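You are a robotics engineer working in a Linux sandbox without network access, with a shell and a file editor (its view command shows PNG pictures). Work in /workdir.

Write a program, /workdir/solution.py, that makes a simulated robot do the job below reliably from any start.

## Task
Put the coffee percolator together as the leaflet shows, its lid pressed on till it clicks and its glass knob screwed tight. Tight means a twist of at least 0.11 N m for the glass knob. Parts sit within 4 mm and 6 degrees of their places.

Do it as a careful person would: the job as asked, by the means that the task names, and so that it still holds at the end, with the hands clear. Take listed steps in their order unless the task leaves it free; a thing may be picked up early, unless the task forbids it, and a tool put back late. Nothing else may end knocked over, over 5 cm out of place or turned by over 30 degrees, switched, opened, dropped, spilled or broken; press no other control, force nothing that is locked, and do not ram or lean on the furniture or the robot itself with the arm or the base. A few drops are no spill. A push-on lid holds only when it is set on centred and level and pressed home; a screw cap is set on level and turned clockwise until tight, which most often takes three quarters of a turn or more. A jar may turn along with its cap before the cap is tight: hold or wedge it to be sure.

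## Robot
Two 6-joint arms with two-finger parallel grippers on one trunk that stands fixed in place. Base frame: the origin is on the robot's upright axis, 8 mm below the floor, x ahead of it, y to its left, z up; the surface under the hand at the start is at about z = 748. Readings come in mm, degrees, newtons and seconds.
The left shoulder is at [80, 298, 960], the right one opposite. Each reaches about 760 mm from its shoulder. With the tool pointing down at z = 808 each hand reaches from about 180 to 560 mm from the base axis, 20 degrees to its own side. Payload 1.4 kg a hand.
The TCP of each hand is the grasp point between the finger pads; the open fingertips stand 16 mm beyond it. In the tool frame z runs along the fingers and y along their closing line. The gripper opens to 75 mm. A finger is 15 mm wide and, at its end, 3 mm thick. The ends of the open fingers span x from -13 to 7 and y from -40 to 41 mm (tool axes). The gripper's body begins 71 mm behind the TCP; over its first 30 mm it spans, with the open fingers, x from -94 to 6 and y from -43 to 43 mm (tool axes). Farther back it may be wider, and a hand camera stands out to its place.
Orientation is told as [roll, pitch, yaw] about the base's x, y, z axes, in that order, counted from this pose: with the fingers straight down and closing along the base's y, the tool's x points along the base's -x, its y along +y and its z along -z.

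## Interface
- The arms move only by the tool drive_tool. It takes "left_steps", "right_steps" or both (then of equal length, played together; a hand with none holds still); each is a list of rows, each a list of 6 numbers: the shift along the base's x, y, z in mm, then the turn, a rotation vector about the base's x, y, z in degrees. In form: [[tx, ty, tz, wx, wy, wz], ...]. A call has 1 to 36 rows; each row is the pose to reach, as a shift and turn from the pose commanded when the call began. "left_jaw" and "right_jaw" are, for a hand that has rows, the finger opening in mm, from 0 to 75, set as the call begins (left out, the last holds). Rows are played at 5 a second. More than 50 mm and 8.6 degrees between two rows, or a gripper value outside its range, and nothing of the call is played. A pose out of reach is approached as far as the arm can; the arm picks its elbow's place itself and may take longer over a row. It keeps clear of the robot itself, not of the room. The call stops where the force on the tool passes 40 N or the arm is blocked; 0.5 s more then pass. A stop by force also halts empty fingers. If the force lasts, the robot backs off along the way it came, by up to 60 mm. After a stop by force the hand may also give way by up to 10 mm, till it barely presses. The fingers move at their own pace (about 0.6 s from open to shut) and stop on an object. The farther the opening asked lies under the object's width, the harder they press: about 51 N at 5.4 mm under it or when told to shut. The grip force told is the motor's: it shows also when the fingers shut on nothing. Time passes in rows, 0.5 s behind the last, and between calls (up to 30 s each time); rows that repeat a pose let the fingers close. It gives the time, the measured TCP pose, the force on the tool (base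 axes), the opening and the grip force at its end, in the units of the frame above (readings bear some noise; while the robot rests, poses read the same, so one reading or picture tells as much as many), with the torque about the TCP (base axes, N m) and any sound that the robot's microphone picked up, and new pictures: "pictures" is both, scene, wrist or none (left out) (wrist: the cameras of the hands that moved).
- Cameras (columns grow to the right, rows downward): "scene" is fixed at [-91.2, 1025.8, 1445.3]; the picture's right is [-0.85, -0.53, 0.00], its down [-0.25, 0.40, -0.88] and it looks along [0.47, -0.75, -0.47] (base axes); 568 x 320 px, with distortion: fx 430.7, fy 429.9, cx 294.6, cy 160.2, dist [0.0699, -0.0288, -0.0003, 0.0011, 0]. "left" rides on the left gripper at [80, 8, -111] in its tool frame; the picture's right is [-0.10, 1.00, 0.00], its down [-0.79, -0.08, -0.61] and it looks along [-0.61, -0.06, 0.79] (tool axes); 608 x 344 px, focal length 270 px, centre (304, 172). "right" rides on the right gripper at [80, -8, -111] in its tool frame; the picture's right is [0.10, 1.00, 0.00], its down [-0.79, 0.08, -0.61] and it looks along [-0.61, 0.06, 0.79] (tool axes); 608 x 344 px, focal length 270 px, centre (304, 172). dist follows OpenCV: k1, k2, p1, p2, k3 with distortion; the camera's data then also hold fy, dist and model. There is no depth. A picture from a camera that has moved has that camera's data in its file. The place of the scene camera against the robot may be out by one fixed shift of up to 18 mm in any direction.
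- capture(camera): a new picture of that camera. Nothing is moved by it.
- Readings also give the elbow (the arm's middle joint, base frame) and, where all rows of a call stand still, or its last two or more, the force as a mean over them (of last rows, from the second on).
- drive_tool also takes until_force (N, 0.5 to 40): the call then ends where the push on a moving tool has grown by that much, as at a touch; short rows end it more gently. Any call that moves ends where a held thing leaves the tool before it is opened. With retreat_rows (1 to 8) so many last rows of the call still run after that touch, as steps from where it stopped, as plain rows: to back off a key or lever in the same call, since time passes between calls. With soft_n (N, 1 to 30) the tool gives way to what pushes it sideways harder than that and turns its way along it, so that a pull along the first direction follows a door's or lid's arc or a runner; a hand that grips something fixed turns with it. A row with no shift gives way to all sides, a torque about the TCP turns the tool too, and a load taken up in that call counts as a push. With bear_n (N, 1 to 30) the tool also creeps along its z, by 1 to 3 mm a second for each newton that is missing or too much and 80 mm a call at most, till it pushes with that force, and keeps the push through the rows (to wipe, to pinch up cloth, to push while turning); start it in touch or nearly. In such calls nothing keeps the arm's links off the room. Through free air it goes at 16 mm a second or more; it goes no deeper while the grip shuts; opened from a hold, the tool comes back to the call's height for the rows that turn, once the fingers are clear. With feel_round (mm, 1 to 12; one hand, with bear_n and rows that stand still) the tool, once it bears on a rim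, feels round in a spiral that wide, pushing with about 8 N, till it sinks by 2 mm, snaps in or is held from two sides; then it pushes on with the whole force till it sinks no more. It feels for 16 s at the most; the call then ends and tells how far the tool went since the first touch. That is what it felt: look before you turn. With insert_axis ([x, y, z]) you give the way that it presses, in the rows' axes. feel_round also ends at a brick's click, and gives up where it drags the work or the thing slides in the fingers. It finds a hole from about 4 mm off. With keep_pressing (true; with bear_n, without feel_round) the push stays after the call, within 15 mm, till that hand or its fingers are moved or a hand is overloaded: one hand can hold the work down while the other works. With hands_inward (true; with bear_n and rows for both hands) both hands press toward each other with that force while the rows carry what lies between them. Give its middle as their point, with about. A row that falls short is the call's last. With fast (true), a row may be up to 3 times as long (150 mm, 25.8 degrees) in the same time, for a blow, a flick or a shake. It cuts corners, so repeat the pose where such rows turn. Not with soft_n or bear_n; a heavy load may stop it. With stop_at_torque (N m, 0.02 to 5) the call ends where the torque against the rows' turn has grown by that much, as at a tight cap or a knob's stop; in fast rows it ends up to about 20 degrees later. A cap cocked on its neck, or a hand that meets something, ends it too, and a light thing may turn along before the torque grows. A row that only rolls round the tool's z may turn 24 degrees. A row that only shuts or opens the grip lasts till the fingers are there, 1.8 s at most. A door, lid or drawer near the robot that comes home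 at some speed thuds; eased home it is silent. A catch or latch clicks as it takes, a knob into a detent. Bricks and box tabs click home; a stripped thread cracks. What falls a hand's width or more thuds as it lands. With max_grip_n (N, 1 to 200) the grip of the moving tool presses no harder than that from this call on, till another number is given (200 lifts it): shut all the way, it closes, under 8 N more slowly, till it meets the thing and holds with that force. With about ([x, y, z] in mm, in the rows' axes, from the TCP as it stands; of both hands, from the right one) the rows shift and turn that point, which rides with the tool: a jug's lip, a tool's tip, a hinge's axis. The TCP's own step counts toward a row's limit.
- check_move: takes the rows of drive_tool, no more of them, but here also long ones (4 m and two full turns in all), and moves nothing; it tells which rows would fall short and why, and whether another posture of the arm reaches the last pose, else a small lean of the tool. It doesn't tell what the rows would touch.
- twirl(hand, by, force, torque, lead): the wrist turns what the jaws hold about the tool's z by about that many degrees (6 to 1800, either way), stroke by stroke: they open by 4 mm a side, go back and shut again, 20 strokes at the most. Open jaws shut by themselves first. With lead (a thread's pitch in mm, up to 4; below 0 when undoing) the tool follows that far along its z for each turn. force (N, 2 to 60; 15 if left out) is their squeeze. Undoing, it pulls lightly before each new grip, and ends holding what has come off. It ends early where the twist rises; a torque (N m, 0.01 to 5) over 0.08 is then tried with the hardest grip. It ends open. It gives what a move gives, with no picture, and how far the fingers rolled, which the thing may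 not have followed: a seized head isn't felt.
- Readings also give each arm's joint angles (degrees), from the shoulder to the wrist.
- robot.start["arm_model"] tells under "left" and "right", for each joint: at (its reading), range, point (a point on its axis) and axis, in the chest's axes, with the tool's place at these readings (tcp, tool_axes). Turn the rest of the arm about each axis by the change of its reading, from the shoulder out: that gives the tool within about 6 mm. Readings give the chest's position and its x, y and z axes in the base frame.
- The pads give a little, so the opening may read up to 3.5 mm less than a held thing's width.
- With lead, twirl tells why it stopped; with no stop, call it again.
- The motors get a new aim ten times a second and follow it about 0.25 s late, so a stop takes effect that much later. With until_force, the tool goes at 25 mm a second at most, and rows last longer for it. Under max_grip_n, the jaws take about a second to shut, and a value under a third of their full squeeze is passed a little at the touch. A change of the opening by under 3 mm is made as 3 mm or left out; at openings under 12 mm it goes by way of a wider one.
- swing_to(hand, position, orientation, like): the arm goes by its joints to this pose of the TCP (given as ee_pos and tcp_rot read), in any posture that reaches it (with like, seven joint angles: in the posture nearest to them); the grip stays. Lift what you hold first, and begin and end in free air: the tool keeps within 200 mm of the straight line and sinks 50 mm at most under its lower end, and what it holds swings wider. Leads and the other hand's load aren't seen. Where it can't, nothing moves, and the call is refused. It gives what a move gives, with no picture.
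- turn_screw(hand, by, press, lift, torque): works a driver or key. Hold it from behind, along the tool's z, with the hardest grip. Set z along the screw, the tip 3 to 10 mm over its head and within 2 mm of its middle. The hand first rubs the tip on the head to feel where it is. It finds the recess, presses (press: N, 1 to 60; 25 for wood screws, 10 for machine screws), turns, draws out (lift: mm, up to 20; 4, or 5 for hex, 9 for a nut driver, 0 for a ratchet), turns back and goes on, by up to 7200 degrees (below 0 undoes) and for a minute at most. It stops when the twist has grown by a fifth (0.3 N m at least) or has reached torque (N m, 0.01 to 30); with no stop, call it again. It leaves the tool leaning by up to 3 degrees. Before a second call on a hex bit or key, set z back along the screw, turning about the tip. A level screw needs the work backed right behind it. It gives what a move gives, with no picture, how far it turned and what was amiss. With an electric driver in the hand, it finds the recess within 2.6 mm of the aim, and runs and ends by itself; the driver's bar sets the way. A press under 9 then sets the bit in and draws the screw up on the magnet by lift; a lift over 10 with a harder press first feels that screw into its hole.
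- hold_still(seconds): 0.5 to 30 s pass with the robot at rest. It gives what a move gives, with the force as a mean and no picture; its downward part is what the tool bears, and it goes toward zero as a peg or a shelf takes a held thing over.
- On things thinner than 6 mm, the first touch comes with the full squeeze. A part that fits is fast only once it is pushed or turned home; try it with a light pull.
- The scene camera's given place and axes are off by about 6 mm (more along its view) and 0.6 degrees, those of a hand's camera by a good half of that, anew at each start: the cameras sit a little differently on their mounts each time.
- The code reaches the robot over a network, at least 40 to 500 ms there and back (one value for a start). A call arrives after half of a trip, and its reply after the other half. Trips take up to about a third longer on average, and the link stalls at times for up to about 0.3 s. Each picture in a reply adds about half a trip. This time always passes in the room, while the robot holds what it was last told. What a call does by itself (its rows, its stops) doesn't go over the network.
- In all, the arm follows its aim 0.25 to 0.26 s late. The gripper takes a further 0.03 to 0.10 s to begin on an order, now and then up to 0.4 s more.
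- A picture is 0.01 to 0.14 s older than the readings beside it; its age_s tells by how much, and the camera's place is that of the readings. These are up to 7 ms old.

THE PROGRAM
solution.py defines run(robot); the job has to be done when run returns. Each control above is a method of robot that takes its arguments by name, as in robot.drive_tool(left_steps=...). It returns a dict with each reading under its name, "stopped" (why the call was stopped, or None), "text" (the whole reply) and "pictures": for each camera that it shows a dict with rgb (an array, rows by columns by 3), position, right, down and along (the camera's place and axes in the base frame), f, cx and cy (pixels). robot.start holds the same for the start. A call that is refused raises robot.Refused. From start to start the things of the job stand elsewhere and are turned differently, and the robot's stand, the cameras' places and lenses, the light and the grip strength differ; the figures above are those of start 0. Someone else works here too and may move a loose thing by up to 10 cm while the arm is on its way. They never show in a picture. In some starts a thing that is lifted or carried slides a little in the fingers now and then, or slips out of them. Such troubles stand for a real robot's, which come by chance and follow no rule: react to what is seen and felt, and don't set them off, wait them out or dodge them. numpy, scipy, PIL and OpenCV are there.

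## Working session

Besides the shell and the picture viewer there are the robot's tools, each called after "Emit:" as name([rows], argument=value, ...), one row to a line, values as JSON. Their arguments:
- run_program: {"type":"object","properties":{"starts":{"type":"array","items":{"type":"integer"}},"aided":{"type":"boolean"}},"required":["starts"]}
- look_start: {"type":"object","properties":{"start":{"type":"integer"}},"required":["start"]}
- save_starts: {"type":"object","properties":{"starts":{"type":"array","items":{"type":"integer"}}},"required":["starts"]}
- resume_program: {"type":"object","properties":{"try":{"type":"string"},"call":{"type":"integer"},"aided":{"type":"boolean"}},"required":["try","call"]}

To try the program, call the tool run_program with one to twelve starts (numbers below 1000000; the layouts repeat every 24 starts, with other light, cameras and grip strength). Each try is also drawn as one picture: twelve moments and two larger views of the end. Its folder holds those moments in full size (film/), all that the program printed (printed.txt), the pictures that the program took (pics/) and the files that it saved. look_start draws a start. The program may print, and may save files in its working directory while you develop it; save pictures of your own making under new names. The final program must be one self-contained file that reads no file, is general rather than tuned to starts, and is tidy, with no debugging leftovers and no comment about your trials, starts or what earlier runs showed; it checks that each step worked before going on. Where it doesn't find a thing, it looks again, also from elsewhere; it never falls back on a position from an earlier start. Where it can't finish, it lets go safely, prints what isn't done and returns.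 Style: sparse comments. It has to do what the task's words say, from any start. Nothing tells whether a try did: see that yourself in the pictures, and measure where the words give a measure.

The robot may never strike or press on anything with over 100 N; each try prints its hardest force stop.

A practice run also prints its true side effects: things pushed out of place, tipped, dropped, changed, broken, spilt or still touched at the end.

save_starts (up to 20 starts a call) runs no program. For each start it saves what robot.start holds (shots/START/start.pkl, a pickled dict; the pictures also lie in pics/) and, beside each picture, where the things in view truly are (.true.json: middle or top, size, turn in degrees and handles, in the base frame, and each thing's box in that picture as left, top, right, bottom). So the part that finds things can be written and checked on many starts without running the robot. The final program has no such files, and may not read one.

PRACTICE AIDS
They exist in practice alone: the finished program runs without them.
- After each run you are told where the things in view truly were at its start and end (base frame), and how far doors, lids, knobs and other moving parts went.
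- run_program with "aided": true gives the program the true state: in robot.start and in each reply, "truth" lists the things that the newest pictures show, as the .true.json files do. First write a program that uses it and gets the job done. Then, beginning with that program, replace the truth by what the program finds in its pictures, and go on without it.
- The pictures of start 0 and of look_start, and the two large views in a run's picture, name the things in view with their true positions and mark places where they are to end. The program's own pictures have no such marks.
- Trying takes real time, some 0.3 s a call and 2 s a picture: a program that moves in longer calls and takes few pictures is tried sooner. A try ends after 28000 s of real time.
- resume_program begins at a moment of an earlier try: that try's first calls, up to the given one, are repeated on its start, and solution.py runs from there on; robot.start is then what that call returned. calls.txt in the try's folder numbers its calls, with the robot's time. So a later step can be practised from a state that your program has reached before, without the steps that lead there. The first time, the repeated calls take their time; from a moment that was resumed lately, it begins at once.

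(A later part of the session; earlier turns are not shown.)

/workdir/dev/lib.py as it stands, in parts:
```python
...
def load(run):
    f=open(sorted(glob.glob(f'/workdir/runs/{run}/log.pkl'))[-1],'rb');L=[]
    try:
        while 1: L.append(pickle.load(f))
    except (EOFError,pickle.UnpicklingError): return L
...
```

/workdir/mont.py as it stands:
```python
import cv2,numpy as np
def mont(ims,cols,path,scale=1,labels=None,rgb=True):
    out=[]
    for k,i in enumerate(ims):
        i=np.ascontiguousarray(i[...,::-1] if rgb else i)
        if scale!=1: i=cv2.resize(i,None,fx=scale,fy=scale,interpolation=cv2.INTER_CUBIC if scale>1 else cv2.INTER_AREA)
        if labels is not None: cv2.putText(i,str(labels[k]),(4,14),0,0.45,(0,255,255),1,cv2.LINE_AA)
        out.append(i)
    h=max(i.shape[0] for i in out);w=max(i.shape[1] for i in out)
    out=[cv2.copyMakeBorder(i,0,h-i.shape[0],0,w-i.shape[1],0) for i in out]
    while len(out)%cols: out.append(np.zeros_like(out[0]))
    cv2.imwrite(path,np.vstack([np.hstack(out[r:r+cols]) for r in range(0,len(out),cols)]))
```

View /workdir/pics/m.png

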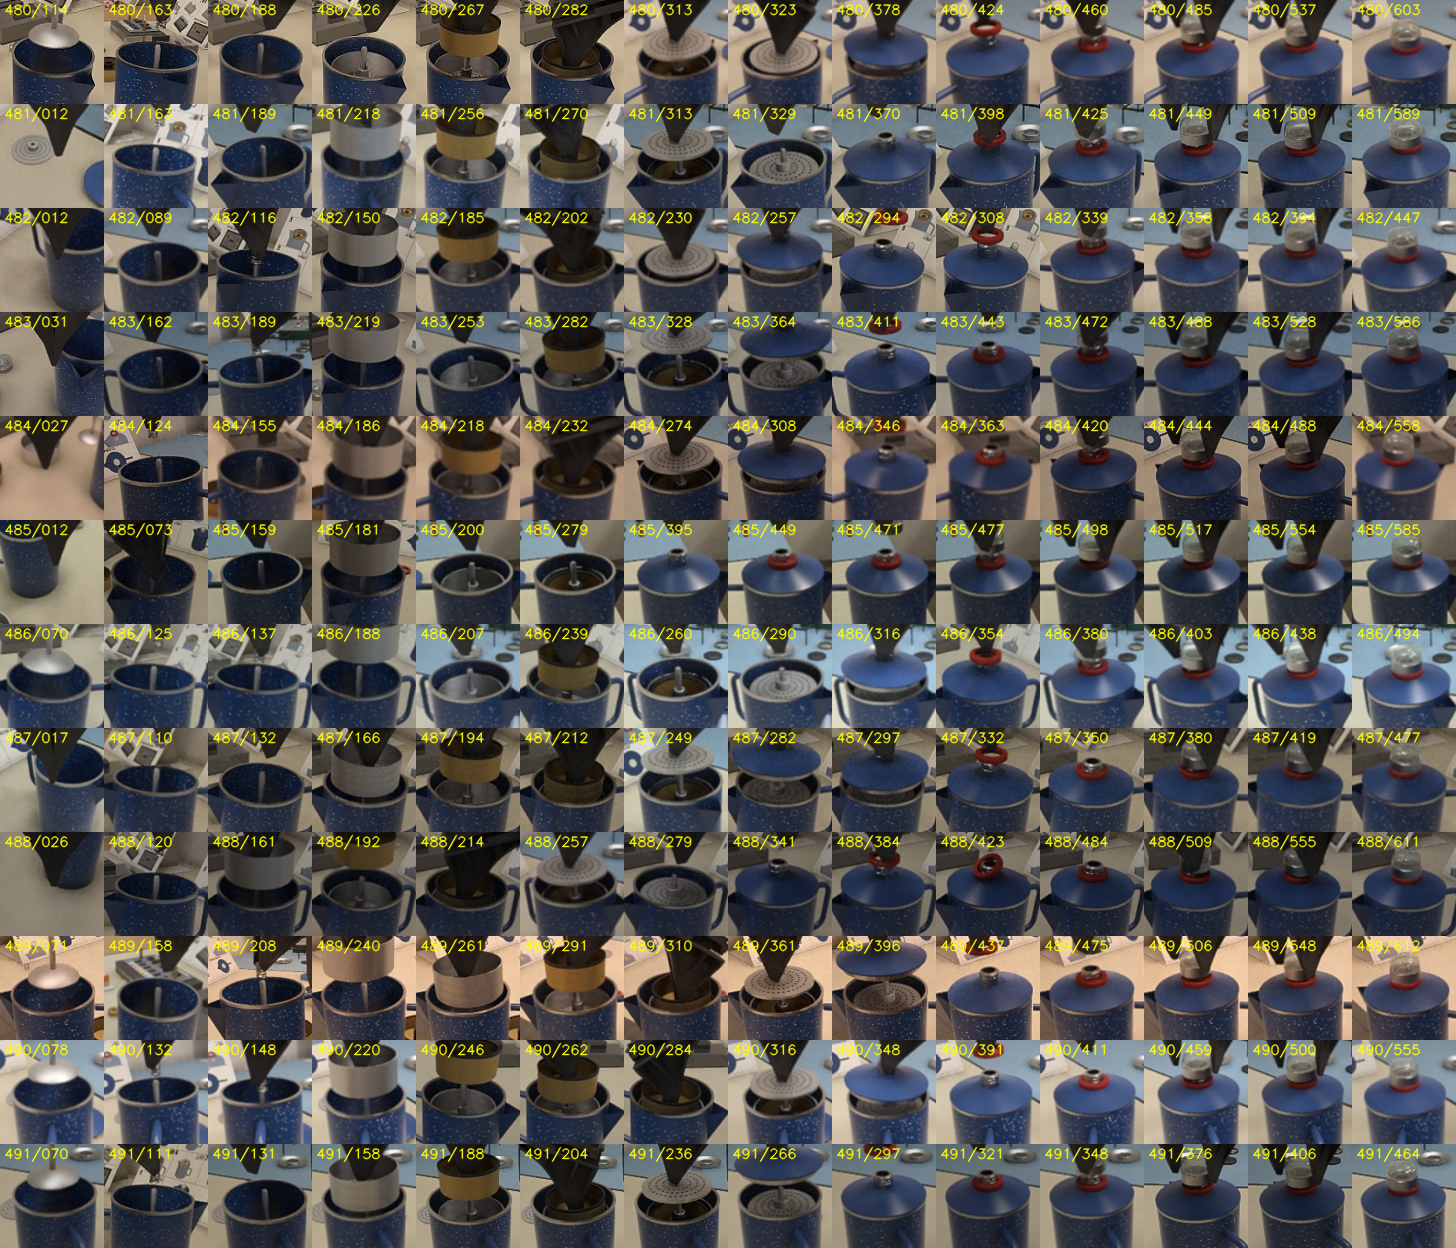

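Emit:
run_program(starts=[492,493,494,495,496,497,498,499,500,501,502,503])

```text
start 492: the program ran to its end; ended at 642 s after 434 calls; force stops 0; side effects: none; picture: runs/052_start492/film.png
truly, at the start (base frame, mm): percolator pot middle [521.0, -94.0, 813.0], turned -94.0 degrees; pump stem middle [650.0, -156.0, 816.0], turned -143.0 degrees; stem spring middle [382.0, -129.0, 748.0], turned 154.0 degrees; coffee basket middle [570.0, 77.0, 758.0], turned 173.0 degrees; mesh filter middle [392.0, 159.0, 754.0], turned -141.0 degrees; spreader plate middle [574.0, -345.0, 745.0], turned 140.0 degrees; seal ring middle [384.0, -10.0, 742.0], turned 90.0 degrees; percolator lid middle [406.0, -370.0, 757.0], turned -99.0 degrees; glass knob middle [374.0, -194.0, 753.0], turned -71.0 degrees; rubber grommet middle [378.0, -607.0, 744.0], turned -96.0 degrees; rubber grommet middle [373.0, -659.0, 744.0], turned -96.0 degrees; large burner cap middle [464.0, -605.0, 742.0], turned -96.0 degrees; burner thumb nut middle [367.0, -716.0, 744.0], turned -96.0 degrees; cover thumb nut middle [449.0, 309.0, 744.0], turned -96.0 degrees; large flame ring middle [450.0, -693.0, 742.0], turned -96.0 degrees; large burner head middle [441.0, -781.0, 749.0], turned -96.0 degrees
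truly, at the end (base frame, mm): percolator pot middle [516.0, -91.0, 813.0], turned -101.0 degrees; seal ring middle [518.0, -80.0, 904.0], turned 54.0 degrees; percolator lid middle [519.0, -79.0, 899.0], turned -65.0 degrees; glass knob middle [519.0, -79.0, 923.0], turned -77.0 degrees; rubber grommet middle [378.0, -607.0, 744.0], turned -96.0 degrees; large burner cap middle [464.0, -605.0, 742.0], turned -96.0 degrees; rubber grommet middle [373.0, -659.0, 744.0], turned -96.0 degrees; panel cover middle [618.0, 236.0, 769.0], turned -6.0 degrees; fuse panel middle [636.0, 455.0, 789.0], turned -96.0 degrees
The percolator is assembled.

start 493: the program ran to its end; ended at 790 s after 404 calls; force stops 0; side effects: none; picture: runs/052_start493/film.png
truly, at the start (base frame, mm): percolator pot middle [548.0, 11.0, 807.0], turned -33.0 degrees; pump stem middle [580.0, 185.0, 811.0], turned 112.0 degrees; stem spring middle [281.0, 76.0, 742.0], turned 53.0 degrees; coffee basket middle [423.0, 222.0, 752.0], turned 94.0 degrees; mesh filter middle [275.0, 324.0, 749.0], turned 172.0 degrees; spreader plate middle [559.0, -160.0, 739.0], turned 15.0 degrees; seal ring middle [285.0, -35.0, 736.0], turned -144.0 degrees; percolator lid middle [385.0, -191.0, 751.0], turned -3.0 degrees; glass knob middle [390.0, 25.0, 748.0], turned -43.0 degrees; cover thumb nut middle [335.0, 438.0, 738.0], turned -91.0 degrees; panel cover middle [509.0, 379.0, 764.0], turned -1.0 degrees; cover thumb nut middle [337.0, 513.0, 738.0], turned -91.0 degrees
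truly, at the end (base frame, mm): percolator pot middle [479.0, -50.0, 807.0], turned -80.0 degrees; seal ring middle [476.0, -37.0, 898.0], turned -176.0 degrees; percolator lid middle [477.0, -37.0, 893.0], turned 11.0 degrees; glass knob middle [477.0, -37.0, 918.0], turned -59.0 degrees; cover thumb nut middle [335.0, 438.0, 738.0], turned -91.0 degrees; rubber grommet middle [337.0, -481.0, 739.0], turned -91.0 degrees; rubber grommet middle [335.0, -533.0, 739.0], turned -91.0 degrees; large burner cap middle [422.0, -472.0, 736.0], turned -91.0 degrees; panel cover middle [509.0, 379.0, 764.0], turned -1.0 degrees; burner thumb nut middle [334.0, -590.0, 738.0], turned -91.0 degrees; large flame ring middle [415.0, -561.0, 737.0], turned -91.0 degrees; drip bowl middle [547.0, -470.0, 738.0], turned -91.0 degrees; large burner head middle [412.0, -649.0, 743.0], turned -91.0 degrees; fuse panel middle [509.0, 599.0, 783.0], turned -91.0 degrees; pan support middle [543.0, -619.0, 764.0], turned -91.0 degrees
The percolator is assembled.

start 494: the program ran to its end; ended at 664 s after 436 calls; force stops 0; side effects: none; picture: runs/052_start494/film.png
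truly, at the start (base frame, mm): percolator pot middle [555.0, -109.0, 813.0], turned -146.0 degrees; pump stem middle [532.0, 180.0, 816.0], turned -129.0 degrees; stem spring middle [350.0, -12.0, 748.0], turned 154.0 degrees; coffee basket middle [450.0, 51.0, 758.0], turned -86.0 degrees; mesh filter middle [331.0, 196.0, 754.0], turned -97.0 degrees; spreader plate middle [573.0, -290.0, 745.0], turned -167.0 degrees; seal ring middle [324.0, -105.0, 742.0], turned 87.0 degrees; percolator lid middle [342.0, -239.0, 757.0], turned 60.0 degrees; glass knob middle [309.0, 95.0, 753.0], turned 173.0 degrees; cover thumb nut middle [335.0, 432.0, 744.0], turned -88.0 degrees; cover thumb nut middle [338.0, 357.0, 744.0], turned -88.0 degrees; spares holder middle [332.0, 632.0, 747.0], turned -88.0 degrees; fuse panel middle [501.0, 528.0, 789.0], turned -88.0 degrees; panel cover middle [514.0, 309.0, 769.0], turned 2.0 degrees
truly, at the end (base frame, mm): percolator pot middle [423.0, -99.0, 813.0], turned -141.0 degrees; seal ring middle [432.0, -90.0, 904.0], turned 34.0 degrees; percolator lid middle [433.0, -91.0, 899.0], turned 62.0 degrees; glass knob middle [433.0, -91.0, 923.0], turned 134.0 degrees; panel cover middle [514.0, 309.0, 769.0], turned 2.0 degrees; rubber grommet middle [396.0, -560.0, 744.0], turned -88.0 degrees; fuse panel middle [501.0, 528.0, 789.0], turned -88.0 degrees; large burner cap middle [481.0, -546.0, 742.0], turned -88.0 degrees; rubber grommet middle [398.0, -612.0, 744.0], turned -88.0 degrees; burner thumb nut middle [400.0, -669.0, 744.0], turned -88.0 degrees; large flame ring middle [479.0, -635.0, 742.0], turned -88.0 degrees
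The percolator is assembled.

start 495: the program ran to its end; ended at 672 s after 451 calls; force stops 0; side effects: none; picture: runs/052_start495/film.png
truly, at the start (base frame, mm): percolator pot middle [555.0, -18.0, 818.0], turned -138.0 degrees; pump stem middle [606.0, 227.0, 822.0], turned -50.0 degrees; stem spring middle [299.0, 60.0, 753.0], turned 116.0 degrees; coffee basket middle [489.0, 154.0, 763.0], turned 110.0 degrees; mesh filter middle [338.0, 233.0, 760.0], turned -57.0 degrees; spreader plate middle [608.0, -197.0, 750.0], turned 171.0 degrees; seal ring middle [389.0, 12.0, 747.0], turned 178.0 degrees; percolator lid middle [431.0, -219.0, 762.0], turned 80.0 degrees; glass knob middle [350.0, -111.0, 759.0], turned -86.0 degrees; cover thumb nut middle [328.0, 424.0, 749.0], turned -86.0 degrees; panel cover middle [506.0, 381.0, 775.0], turned 4.0 degrees; cover thumb nut middle [323.0, 499.0, 749.0], turned -86.0 degrees
truly, at the end (base frame, mm): percolator pot middle [477.0, -44.0, 818.0], turned -118.0 degrees; seal ring middle [483.0, -33.0, 909.0], turned 153.0 degrees; percolator lid middle [483.0, -33.0, 904.0], turned 92.0 degrees; glass knob middle [483.0, -33.0, 929.0], turned -103.0 degrees; rubber grommet middle [416.0, -491.0, 750.0], turned -86.0 degrees; panel cover middle [506.0, 381.0, 775.0], turned 4.0 degrees; rubber grommet middle [419.0, -543.0, 750.0], turned -86.0 degrees; large burner cap middle [500.0, -474.0, 747.0], turned -86.0 degrees; burner thumb nut middle [423.0, -600.0, 749.0], turned -86.0 degrees; large flame ring middle [501.0, -563.0, 748.0], turned -86.0 degrees; fuse panel middle [486.0, 600.0, 794.0], turned -86.0 degrees; drip bowl middle [624.0, -460.0, 749.0], turned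 -86.0 degrees
The percolator is assembled.

start 496: the program ran to its end; ended at 774 s after 471 calls; force stops 0; side effects: none; picture: runs/052_start496/film.png
truly, at the start (base frame, mm): percolator pot middle [674.0, 57.0, 824.0], turned 176.0 degrees; pump stem middle [667.0, 280.0, 827.0], turned -109.0 degrees; stem spring middle [439.0, 132.0, 759.0], turned 143.0 degrees; coffee basket middle [552.0, 206.0, 769.0], turned -180.0 degrees; mesh filter middle [423.0, 226.0, 765.0], turned -37.0 degrees; spreader plate middle [784.0, -154.0, 756.0], turned 110.0 degrees; seal ring middle [467.0, -105.0, 753.0], turned -29.0 degrees; percolator lid middle [594.0, -112.0, 768.0], turned -84.0 degrees; glass knob middle [488.0, 71.0, 764.0], turned -18.0 degrees; cover thumb nut middle [433.0, 463.0, 755.0], turned -84.0 degrees
truly, at the end (base frame, mm): percolator pot middle [414.0, 339.0, 824.0], turned -143.0 degrees; spreader plate middle [423.0, 347.0, 886.0], turned 160.0 degrees; seal ring middle [424.0, 347.0, 915.0], turned 18.0 degrees; percolator lid middle [424.0, 347.0, 910.0], turned -36.0 degrees; glass knob middle [424.0, 347.0, 934.0], turned 7.0 degrees; cover thumb nut middle [433.0, 463.0, 755.0], turned -84.0 degrees; rubber grommet middle [552.0, -448.0, 755.0], turned -84.0 degrees; rubber grommet middle [557.0, -500.0, 755.0], turned -84.0 degrees; panel cover middle [613.0, 426.0, 780.0], turned 6.0 degrees; large burner cap middle [635.0, -428.0, 753.0], turned -84.0 degrees
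The percolator is assembled.

start 497: the program ran to its end; ended at 776 s after 481 calls; force stops 0; side effects: none; picture: runs/052_start497/film.png
truly, at the start (base frame, mm): percolator pot middle [521.0, -120.0, 813.0], turned -5.0 degrees; pump stem middle [691.0, -115.0, 816.0], turned 159.0 degrees; stem spring middle [501.0, -275.0, 748.0], turned -12.0 degrees; coffee basket middle [664.0, 63.0, 758.0], turned -52.0 degrees; mesh filter middle [464.0, 145.0, 754.0], turned 157.0 degrees; spreader plate middle [680.0, -276.0, 745.0], turned 174.0 degrees; seal ring middle [364.0, -104.0, 742.0], turned 95.0 degrees; percolator lid middle [398.0, -269.0, 757.0], turned 1.0 degrees; glass knob middle [542.0, -222.0, 753.0], turned 117.0 degrees; cover thumb nut middle [446.0, 358.0, 744.0], turned -95.0 degrees; rubber grommet middle [396.0, -559.0, 744.0], turned -95.0 degrees
truly, at the end (base frame, mm): percolator pot middle [470.0, 18.0, 813.0], turned 15.0 degrees; seal ring middle [457.0, 15.0, 904.0], turned 96.0 degrees; percolator lid middle [457.0, 15.0, 899.0], turned 25.0 degrees; glass knob middle [457.0, 15.0, 923.0], turned 134.0 degrees; rubber grommet middle [396.0, -559.0, 744.0], turned -95.0 degrees; rubber grommet middle [391.0, -611.0, 744.0], turned -95.0 degrees; large burner cap middle [481.0, -555.0, 742.0], turned -95.0 degrees; panel cover middle [616.0, 289.0, 769.0], turned -5.0 degrees; burner thumb nut middle [387.0, -668.0, 744.0], turned -95.0 degrees; spares holder middle [474.0, 632.0, 747.0], turned -95.0 degrees; large flame ring middle [469.0, -643.0, 742.0], turned -95.0 degrees
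Setback: the pot is not where it was
The percolator is assembled.

start 498: the program ran to its end; ended at 764 s after 454 calls; force stops 0; side effects: none; picture: runs/052_start498/film.png
truly, at the start (base frame, mm): percolator pot middle [428.0, -59.0, 819.0], turned -28.0 degrees; pump stem middle [630.0, 14.0, 823.0], turned -86.0 degrees; stem spring middle [348.0, 68.0, 754.0], turned -145.0 degrees; coffee basket middle [537.0, 176.0, 765.0], turned -89.0 degrees; mesh filter middle [407.0, 137.0, 761.0], turned -81.0 degrees; spreader plate middle [683.0, -201.0, 751.0], turned 155.0 degrees; seal ring middle [682.0, -79.0, 748.0], turned -19.0 degrees; percolator lid middle [523.0, -252.0, 763.0], turned -76.0 degrees; glass knob middle [413.0, -212.0, 760.0], turned -80.0 degrees; cover thumb nut middle [384.0, 381.0, 750.0], turned -84.0 degrees
truly, at the end (base frame, mm): percolator pot middle [425.0, -59.0, 819.0], turned -30.0 degrees; seal ring middle [414.0, -53.0, 911.0], turned -3.0 degrees; percolator lid middle [414.0, -53.0, 906.0], turned -52.0 degrees; glass knob middle [414.0, -53.0, 930.0], turned -68.0 degrees; panel cover middle [564.0, 346.0, 776.0], turned 6.0 degrees; spares holder middle [358.0, 655.0, 754.0], turned -84.0 degrees; fuse panel middle [534.0, 564.0, 795.0], turned -84.0 degrees; rubber grommet middle [517.0, -581.0, 751.0], turned -84.0 degrees; large burner cap middle [594.0, -509.0, 748.0], turned -84.0 degrees
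The percolator is assembled.

start 499: the program ran to its end; ended at 1024 s after 515 calls; force stops 0; side effects: perk seal on the floor; picture: runs/052_start499/film.png
truly, at the start (base frame, mm): percolator pot middle [587.0, -112.0, 813.0], turned 180.0 degrees; pump stem middle [677.0, 120.0, 816.0], turned 8.0 degrees; stem spring middle [420.0, -110.0, 748.0], turned 2.0 degrees; coffee basket middle [560.0, 24.0, 758.0], turned -91.0 degrees; mesh filter middle [418.0, 164.0, 754.0], turned -100.0 degrees; spreader plate middle [656.0, -300.0, 745.0], turned 130.0 degrees; seal ring middle [355.0, -274.0, 742.0], turned 36.0 degrees; percolator lid middle [467.0, -273.0, 757.0], turned 163.0 degrees; glass knob middle [417.0, -38.0, 753.0], turned 105.0 degrees; cover thumb nut middle [456.0, 429.0, 744.0], turned -96.0 degrees; cover thumb nut middle [448.0, 354.0, 744.0], turned -96.0 degrees; spares holder middle [483.0, 627.0, 747.0], turned -96.0 degrees; panel cover middle [617.0, 281.0, 769.0], turned -6.0 degrees; fuse panel middle [635.0, 500.0, 789.0], turned -96.0 degrees
truly, at the end (base frame, mm): percolator pot middle [435.0, 51.0, 813.0], turned -160.0 degrees; percolator lid middle [447.0, 55.0, 899.0], turned -153.0 degrees; glass knob middle [417.0, -38.0, 753.0], turned 105.0 degrees; cover thumb nut middle [448.0, 354.0, 744.0], turned -96.0 degrees; cover thumb nut middle [456.0, 429.0, 744.0], turned -96.0 degrees; rubber grommet middle [375.0, -562.0, 744.0], turned -96.0 degrees; rubber grommet middle [369.0, -614.0, 744.0], turned -96.0 degrees; large burner cap middle [461.0, -560.0, 742.0], turned -96.0 degrees; panel cover middle [617.0, 281.0, 769.0], turned -6.0 degrees; burner thumb nut middle [363.0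, -670.0, 744.0], turned -96.0 degrees; large flame ring middle [446.0, -648.0, 742.0], turned -96.0 degrees; spares holder middle [483.0, 627.0, 747.0], turned -96.0 degrees
Setback: the pot is not where it was
Setback: stopped in row 5 (right hand): the held thing left the tool; the commanded pose is now the measured one
Setback: stopped in row 20 (right hand): the held thing left the tool; the commanded pose is now the measured one
Setback: the seal ring is not to be seen in its place
Setback: the seal ring is not to be seen in its place
Setback: the seal ring is not to be seen in its place
Setback: the seal ring is not to be seen in its place
Not fitted: seal ring, knob

start 500: the program ran to its end; ended at 854 s after 566 calls; force stops 0; side effects: none; picture: runs/052_start500/film.png
truly, at the start (base frame, mm): percolator pot middle [691.0, -93.0, 813.0], turned -14.0 degrees; pump stem middle [715.0, 56.0, 816.0], turned 97.0 degrees; stem spring middle [501.0, -142.0, 748.0], turned 174.0 degrees; coffee basket middle [558.0, 67.0, 758.0], turned 137.0 degrees; mesh filter middle [435.0, 67.0, 754.0], turned -2.0 degrees; spreader plate middle [694.0, -269.0, 745.0], turned 15.0 degrees; seal ring middle [402.0, -152.0, 742.0], turned -66.0 degrees; percolator lid middle [492.0, -340.0, 757.0], turned -135.0 degrees; glass knob middle [561.0, -215.0, 753.0], turned 161.0 degrees; rubber grommet middle [481.0, -580.0, 744.0], turned -91.0 degrees; large burner cap middle [566.0, -570.0, 742.0], turned -91.0 degrees; cover thumb nut middle [474.0, 339.0, 744.0], turned -91.0 degrees
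truly, at the end (base frame, mm): percolator pot middle [511.0, -57.0, 813.0], turned -25.0 degrees; seal ring middle [500.0, -51.0, 904.0], turned -79.0 degrees; percolator lid middle [499.0, -51.0, 899.0], turned -117.0 degrees; glass knob middle [499.0, -51.0, 923.0], turned 165.0 degrees; cover thumb nut middle [474.0, 339.0, 744.0], turned -91.0 degrees; cover thumb nut middle [476.0, 414.0, 744.0], turned -91.0 degrees; rubber grommet middle [481.0, -580.0, 744.0], turned -91.0 degrees; spares holder middle [485.0, 614.0, 747.0], turned -91.0 degrees; rubber grommet middle [480.0, -632.0, 744.0], turned -91.0 degrees; panel cover middle [648.0, 281.0, 769.0], turned -1.0 degrees; large burner cap middle [566.0, -570.0, 742.0], turned -91.0 degrees
Setback: stopped in row 6 (left hand): the held thing left the tool; the commanded pose is now the measured one
Setback: stopped in row 5 (right hand): the held thing left the tool; the commanded pose is now the measured one
The percolator is assembled.

start 501: the program ran to its end; ended at 1325 s after 690 calls; force stops 0; side effects: none; picture: runs/052_start501/film.png
truly, at the start (base frame, mm): percolator pot middle [535.0, -40.0, 811.0], turned -89.0 degrees; pump stem middle [656.0, 151.0, 815.0], turned -46.0 degrees; stem spring middle [692.0, 9.0, 746.0], turned 110.0 degrees; coffee basket middle [538.0, 188.0, 756.0], turned 77.0 degrees; mesh filter middle [380.0, 181.0, 753.0], turned 164.0 degrees; spreader plate middle [582.0, -230.0, 743.0], turned 2.0 degrees; seal ring middle [698.0, -120.0, 740.0], turned -27.0 degrees; percolator lid middle [419.0, -253.0, 755.0], turned 165.0 degrees; glass knob middle [392.0, -102.0, 752.0], turned -79.0 degrees; cover thumb nut middle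 [433.0, 382.0, 742.0], turned -93.0 degrees; panel cover middle [605.0, 319.0, 768.0], turned -3.0 degrees; cover thumb nut middle [436.0, 457.0, 742.0], turned -93.0 degrees
truly, at the end (base frame, mm): percolator pot middle [411.0, 19.0, 811.0], turned -74.0 degrees; seal ring middle [409.0, 32.0, 902.0], turned -17.0 degrees; percolator lid middle [408.0, 31.0, 897.0], turned -165.0 degrees; glass knob middle [408.0, 31.0, 922.0], turned -82.0 degrees; cover thumb nut middle [433.0, 382.0, 742.0], turned -93.0 degrees; cover thumb nut middle [436.0, 457.0, 742.0], turned -93.0 degrees; rubber grommet middle [416.0, -537.0, 743.0], turned -93.0 degrees; rubber grommet middle [414.0, -589.0, 743.0], turned -93.0 degrees; large burner cap middle [501.0, -530.0, 740.0], turned -93.0 degrees; panel cover middle [605.0, 319.0, 768.0], turned -3.0 degrees; burner thumb nut middle [411.0, -646.0, 742.0], turned -93.0 degrees; large flame ring middle [492.0, -619.0, 741.0], turned -93.0 degrees; spares holder middle [450.0, 656.0, 745.0], turned -93.0 degrees
Setback: stopped in row 3 (left hand): the held thing left the tool; the commanded pose is now the measured one
Setback: stopped in row 7 (left hand): the held thing left the tool; the commanded pose is now the measured one
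Setback: the lid is not where it was
Setback: stopped in row 6 (right hand): the held thing left the tool; the commanded pose is now the measured one
The percolator is assembled.

start 502: the program ran to its end; ended at 739 s after 494 calls; force stops 0; side effects: none; picture: runs/052_start502/film.png
truly, at the start (base frame, mm): percolator pot middle [539.0, 24.0, 806.0], turned -99.0 degrees; pump stem middle [627.0, 335.0, 810.0], turned -96.0 degrees; stem spring middle [452.0, 193.0, 741.0], turned -17.0 degrees; coffee basket middle [491.0, 292.0, 751.0], turned -120.0 degrees; mesh filter middle [353.0, 323.0, 748.0], turned -152.0 degrees; spreader plate middle [544.0, -148.0, 738.0], turned 87.0 degrees; seal ring middle [538.0, 186.0, 735.0], turned 177.0 degrees; percolator lid middle [364.0, -94.0, 750.0], turned 9.0 degrees; glass knob middle [390.0, 68.0, 747.0], turned 27.0 degrees; rubber grommet middle [457.0, -422.0, 738.0], turned -86.0 degrees; rubber grommet middle [461.0, -474.0, 738.0], turned -86.0 degrees; burner thumb nut middle [465.0, -530.0, 737.0], turned -86.0 degrees; cover thumb nut middle [362.0, 492.0, 737.0], turned -86.0 degrees; large burner cap middle [541.0, -404.0, 735.0], turned -86.0 degrees; large flame ring middle [543.0, -493.0, 736.0], turned -86.0 degrees; panel cover middle [541.0, 451.0, 763.0], turned 4.0 degrees
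truly, at the end (base frame, mm): percolator pot middle [486.0, -10.0, 806.0], turned -101.0 degrees; seal ring middle [489.0, 3.0, 897.0], turned 151.0 degrees; percolator lid middle [489.0, 2.0, 892.0], turned 4.0 degrees; glass knob middle [489.0, 2.0, 917.0], turned 19.0 degrees; cover thumb nut middle [362.0, 492.0, 737.0], turned -86.0 degrees; rubber grommet middle [457.0, -422.0, 738.0], turned -86.0 degrees; rubber grommet middle [461.0, -474.0, 738.0], turned -86.0 degrees; panel cover middle [541.0, 451.0, 763.0], turned 4.0 degrees; burner thumb nut middle [465.0, -530.0, 737.0], turned -86.0 degrees; large burner cap middle [541.0, -404.0, 735.0], turned -86.0 degrees; large flame ring middle [543.0, -493.0, 736.0], turned -86.0 degrees; large burner head middle [550.0, -581.0, 742.0], turned -86.0 degrees
Setback: the seal ring is not where it was
The percolator is assembled.

start 503: the program ran to its end; ended at 739 s after 473 calls; force stops 0; side effects: none; picture: runs/052_start503/film.png
truly, at the start (base frame, mm): percolator pot middle [517.0, -96.0, 813.0], turned 170.0 degrees; pump stem middle [649.0, 38.0, 817.0], turned 11.0 degrees; stem spring middle [672.0, -246.0, 748.0], turned -12.0 degrees; coffee basket middle [529.0, 78.0, 758.0], turned 67.0 degrees; mesh filter middle [386.0, 163.0, 755.0], turned 26.0 degrees; spreader plate middle [554.0, -238.0, 745.0], turned 14.0 degrees; seal ring middle [379.0, 7.0, 742.0], turned 45.0 degrees; percolator lid middle [377.0, -277.0, 757.0], turned 67.0 degrees; glass knob middle [369.0, -121.0, 754.0], turned -32.0 degrees; cover thumb nut middle [456.0, 337.0, 744.0], turned -96.0 degrees
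truly, at the end (base frame, mm): percolator pot middle [495.0, -53.0, 813.0], turned 177.0 degrees; seal ring middle [508.0, -54.0, 904.0], turned 41.0 degrees; percolator lid middle [508.0, -53.0, 899.0], turned 105.0 degrees; glass knob middle [359.0, -69.0, 758.0], turned 169.0 degrees; rubber grommet middle [387.0, -580.0, 745.0], turned -96.0 degrees; rubber grommet middle [381.0, -631.0, 745.0], turned -96.0 degrees; large burner cap middle [472.0, -577.0, 742.0], turned -96.0 degrees; panel cover middle [624.0, 264.0, 770.0], turned -6.0 degrees; burner thumb nut middle [376.0, -688.0, 744.0], turned -96.0 degrees; large flame ring middle [458.0, -665.0, 743.0], turned -96.0 degrees
Setback: stopped in row 4 (right hand): the held thing left the tool; the commanded pose is now the measured one
Setback: the knob is not where it was
Setback: the knob is not where it was
Setback: the knob is not where it was
Setback: the knob is not where it was
Not fitted: knob
```

```bash
cd /workdir; grep -v "s drive_tool$\|s capture$\|s swing_to$" runs/052_start499/calls.txt | head; python3 - <<'E'
for s in (499,503,500,501):
    L=[l.split() for l in open(f'/workdir/runs/052_start{s}/calls.txt')]
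    print(s,[(l[0],l[1]) for l in L if l[3]=='swing_to'])
E
ls runs/052_start499/film runs/052_start503/film
```

```text
499 [('1', '1.0'), ('3', '4.7'), ('298', '574.7'), ('388', '755.0')]
503 [('1', '0.8'), ('3', '4.0'), ('333', '490.7')]
500 [('1', '0.8'), ('3', '3.8'), ('154', '250.5'), ('323', '476.7')]
501 [('1', '0.9'), ('3', '5.0'), ('80', '171.5'), ('225', '467.6'), ('420', '808.5')]
runs/052_start499/film:
00_0s.png
01_42s.png
02_86s.png
03_141s.png
04_177s.png
05_250s.png
06_313s.png
07_440s.png
08_543s.png
09_749s.png
10_878s.png
11_1024s.png

runs/052_start503/film:
00_0s.png
01_25s.png
02_82s.png
03_107s.png
04_134s.png
05_174s.png
06_245s.png
07_305s.png
08_380s.png
09_473s.png
10_651s.png
11_739s.png
```

View /workdir/runs/052_start499/film.png

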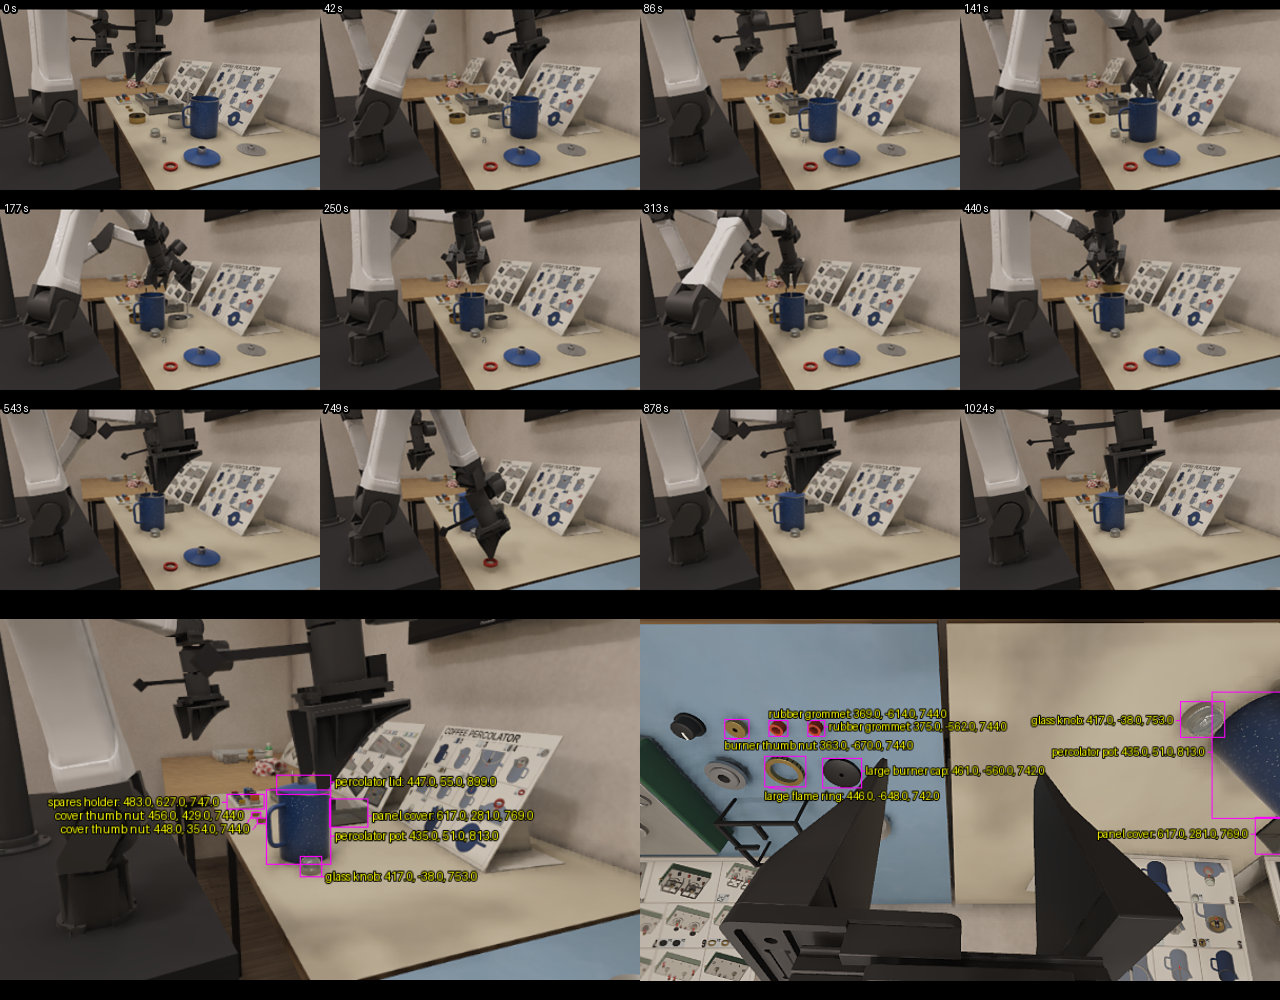

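View /workdir/runs/052_start503/film.png

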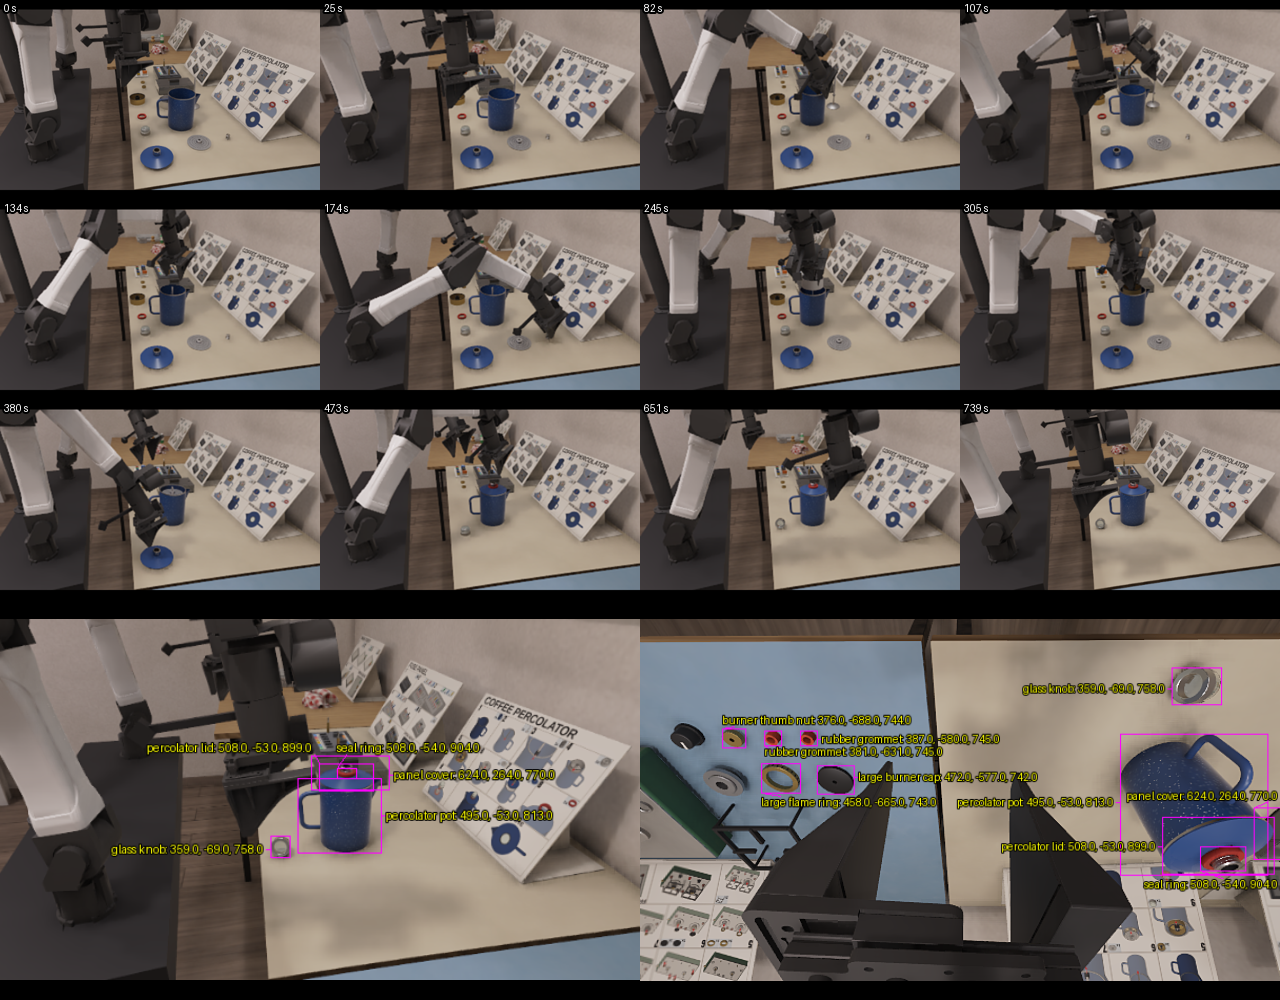

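```bash
cd /workdir && cp -r mod mod_052 && cp solution.py final_052.py && python3 - <<'E'
import sys,glob,json,cv2,numpy as np
from mont import mont
p=np.array([359,-69,758.]);ims=[];lab=[]
for f in sorted(glob.glob('/workdir/runs/052_start503/pics/*.json')):
    if 'scene' in f or 'true' in f or int(f.split('/')[-1][:3])<372: continue
    c=json.load(open(f));d=p-c['position'];x=np.array([d@c[k] for k in('right','down','along')])
    u,v=c['cx']+c['f']*x[0]/x[2],c['cy']+c['f']*x[1]/x[2]
    if x[2]>50 and 10<u<600 and 5<v<300:
        w=int(90*270/x[2]);ims.append(cv2.resize(cv2.getRectSubPix(cv2.imread(f[:-5]+'.png'),(w,w),(u,v)),(200,200),interpolation=cv2.INTER_CUBIC)[::-1,::-1]);lab.append(f.split('/')[-1][:5]+' %d'%x[2])
mont(ims[:18],6,'pics/m.png',1,lab,False)
E
ls dev; ls runs | grep 048; ls runs/048_start5; cat dev/lib.py; cat dev/drop*.py | head -60
```

```text
a.py
b.py
bias.py
detect_test.py
drop.py
e0.py
e1.py
e2.py
e3.py
e4.py
e5.py
e6.py
e7.py
e8.py
ed.py
errfit.py
errfit2.py
errfit3.py
fine.py
head.py
helix.py
lag.py
layouts.py
lib.py
mkds.py
mkds2.py
old_job.txt
picks.py
plan_draw.py
plan_test.py
r15.py
raw.py
res.py
ringonly.py
seatstat.py
sh.py
sp.py
spring.py
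springset.py
stop.py
strip.py
t1.py
taps.py
truecam.py
unused.py
x6.py
zz.py
048_start0
048_start1
048_start10
048_start11
048_start2
048_start5
048_start7
048_start8
calls.txt
ck_133.pkl
ck_163.pkl
film
film.png
log.pkl
log.txt
my
pics
printed.txt
solution.py
import os
os.environ['OPENBLAS_NUM_THREADS']='1'
import glob,pickle,sys,time
sys.path.insert(0,'/workdir')
from mont import mont
for _f in sorted(glob.glob('/workdir/mod/*.py')): exec(compile(open(_f).read(),_f,'exec'))
cv2.setNumThreads(1)
np.set_printoptions(precision=2,suppress=True,linewidth=190)
NAMES={'percolator pot':POT,'pump stem':STEM,'stem spring':SPRING,'coffee basket':BASKET,'mesh filter':FILTER,'spreader plate':PLATE,'percolator lid':LID,'seal ring':RING,'glass knob':KNOB}
def truths(replies):
    T={}
    for r in replies:
        for t in r.get('truth') or []:
            if t['name'] in NAMES:
                s=NAMES[t['name']];T[s]=pose(np.r_[t['centre'][:2],t['foot_top_z'][0]]-direction(t['yaw'])*12*(s is POT),(0,0,t['yaw']))
    return T
def draw(v,things,scale=1,gamma=1):
    im=cv2.resize((255*(v.rgb/255)**gamma).astype('u1'),None,fx=scale,fy=scale,interpolation=cv2.INTER_CUBIC)
    for t in things:
        Z=inv(v.X)@t.X;eye=inv(Z)[:3,3];P,_=t.shape.edges(eye,4*norm(eye)/v.f/scale**.5);x=apply(Z,P);uv=v.project(x);ok=v.clear[v.index(uv)]&(x[:,2]>20)
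        for o in things:
            if o is not t: I=inv(o.X)@t.X;ok&=~o.shape.hides(apply(I,P),apply(I,eye))
        for q in (uv[ok]+.5)*scale-.5: cv2.circle(im,tuple(np.round(q*4).astype(int)),2,(0,255,0),-1,cv2.LINE_AA,2)
    return im
def log(*a): pass
def say(*a): print(*[round(float(x),2) if isinstance(x,float) else x for x in a])
def load(run):
    f=open(sorted(glob.glob(f'/workdir/runs/{run}/log.pkl'))[-1],'rb');L=[]
    try:
        while 1: L.append(pickle.load(f))
    except (EOFError,pickle.UnpicklingError): return L
def views_of(run):
    V=[]
    L=[l for l in load(run) if l[0]=='view']
    first={h:[l for l in L if l[1]==h][0][2] for h in('left','right')}
    for l in L:
        A=[Limb(h,first[h]) for h in('left','right')]
        for a,s in zip(A,l[3]): a.errors,a.mount,a.table_tint=s
        k=l[1]=='right';v=View(l[2],A[k],A[1-k]);v.table=l[4];v.reply=l[2];v.clock=l[2]['clock']
        v.T={NAMES[t['name']]:t for t in l[2].get('truth') or [] if t['name'] in NAMES};V.append(v)
    return V
def tfoot(t,s): return np.r_[t['centre'][:2],t['foot_top_z'][0]]-direction(t['yaw'])*13*(s is POT)
def rzmap(pairs,R,Z0,Z1,step=.25,arc=100,scale=3):
    rs=np.arange(1,R,step);zs=np.arange(Z1,Z0,-step);M=np.zeros((len(zs),len(rs)));N=M+1e-9
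    for v,t in pairs:
        Z=inv(v.X)@t.X;eye=inv(Z)[:3,3]
        gx,gy=(cv2.Sobel(v.image,-1,*o,scale=1/8)/v.light[...,None] for o in((1,0),(0,1)))
        for a in bearing(eye)+np.linspace(-arc,arc,41):
            P=rs[None,:,None]*direction(a)+zs[:,None,None]*UP
            uv=v.project(apply(Z,P));n=unit(v.project(apply(Z,P+.1*direction(a+90)))-uv)
            g=[cv2.remap(x,uv.astype('f4'),None,cv2.INTER_CUBIC) for x in(gx,gy)]
            e=norm(g[0]*n[...,1:]-g[1]*n[...,:1],axis=2)-1.5*norm(g[0]*n[...,:1]+g[1]*n[...,1:],axis=2)
            ok=v.clear[v.index(uv)];M+=np.sign(e)*np.sqrt(abs(e))*ok;N=N+ok
    M=M/(N+5);im=cv2.applyColorMap((np.clip(M/M.max(),0,1)**1.5*255).astype('u1'),cv2.COLORMAP_INFERNO)[...,::-1]
    im=np.ascontiguousarray(cv2.resize(im,None,fx=scale,fy=scale));k=scale/step
    for z in range(int(Z0//5+1)*5,int(Z1),5): cv2.putText(im,str(z),(6,int((Z1-z)*k)+4),0,.35,(255,255,255));cv2.line(im,(0,int((Z1-z)*k)),(5,int((Z1-z)*k)),(255,255,255))
    for r in range(5,int(R),5): cv2.putText(im,str(r),(int((r-1)*k)-5,16),0,.35,(255,255,255));cv2.line(im,(int((r-1)*k),0),(int((r-1)*k),5),(255,255,255))
    cv2.polylines(im,[np.array([((r-1)*k+1,(Z1-z)*k+1) for r,z in pairs[0][1].shape.profile]).astype('i4')],True,(0,255,255))
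    return im
def pot_in(v,closed=False,cover=()):
    f=tfoot(v.T[POT],POT);p=Thing(CLOSED_POT if closed else POT,pose(f),(3,3,3,.4,.4,1),False,150)
    seek([v],p,cover);S=fit([v],[p],0,cover,slack=.01)
    return p,quality(S,p),p.top-150*UP-f
def true_thing(v,s,d=0): return Thing(s,pose(np.array(v.T[s]['centre'])-s.height/2*UP+d),(.3,.3,.3,2,2,1),False,s.height/2)
class FakeRobot:
    Refused=KeyError
    def __init__(s,replies): s.replies=list(replies);s.start=s.replies[0]
    def capture(s,camera):
        r=s.replies.pop(0);assert camera in r['pictures'];return r
def called(*a): pass
def show(*a): pass
def report(*a): LAST[:]=a
def checkpoint(*a): pass
def qs(found): return [(round(float(s.quality),2),s.count) for s in found]
LAST=[]
def cks(run):
    out=[]
    for line in open(f'/workdir/runs/{run}/log.txt'):
        if line.startswith('== ck'):
            w=line.split();out.append((int(w[2]),' '.join(w[3:-1]),float(w[-1])))
    return out
_LOGS={}
def replay(run,call,clock):
    if run not in _LOGS: _LOGS.clear();_LOGS[run]=[l for l in load(run) if l[0]=='view']
    L=_LOGS[run]
    R=[l[2] for l in L if l[2]['clock']>=clock] or [L[-1][2]]
    body=Body(FakeRobot(R))
    class U(pickle.Unpickler):
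        def persistent_load(s,k): return body if k=='BODY' else globals()[{'_A':'Assembler'}.get(k,k)]
    return U(open(f'/workdir/runs/{run}/ck_{call}.pkl','rb')).load()
def true_rel(reply,shape):
    T={NAMES[t['name']]:t for t in reply.get('truth') or [] if t['name'] in NAMES}
    if POT not in T or shape not in T: return None
    f=lambda t:np.r_[t['centre'][:2],t['foot_top_z'][0]]
    return f(T[shape])-f(T[POT])+13.3*direction(T[POT]['yaw']),T[shape]['tilt']
def _asm(self):
    self.survey(SEARCH_ORDER)
    sc=self.scene
    rng=np.random.default_rng(int(abs(self.body.robot.start['left_ee_pos'][0])*10))
    for shape in (STEM,KNOB,BASKET,FILTER,PLATE,LID,RING,SPRING):
        try:
            if shape not in sc.things: continue
            t=sc.things[shape]
            g=best_grasp(grasps(sc,shape,t.foot),shape,sc.posts([shape]))[1]
            if g is None or g.pull is not None: continue
            h=self.take(shape,g);arm=h.arm
            H=rng.uniform(60,190)
            arm.move(way_up(arm,arm.tool,self.bulk(arm),sc.posts(),sc.table+H)[1])
            self.let_go(6)
            sc.things[shape]=t
            self.body.call('hold_still',seconds=1)
            show(self.look(arm),[],'drop')
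            self.body.call('capture',camera='scene')
            say('DROP',shape.name,H,t.foot,truth(self,shape))
        except Setback as e:
            say('SETBACK',e)
            self.free_hands()
    checkpoint(self,'dropped')
    self.survey(SEARCH_ORDER)
    checkpoint(self,'surveyed')
_A.assemble=_asm
```

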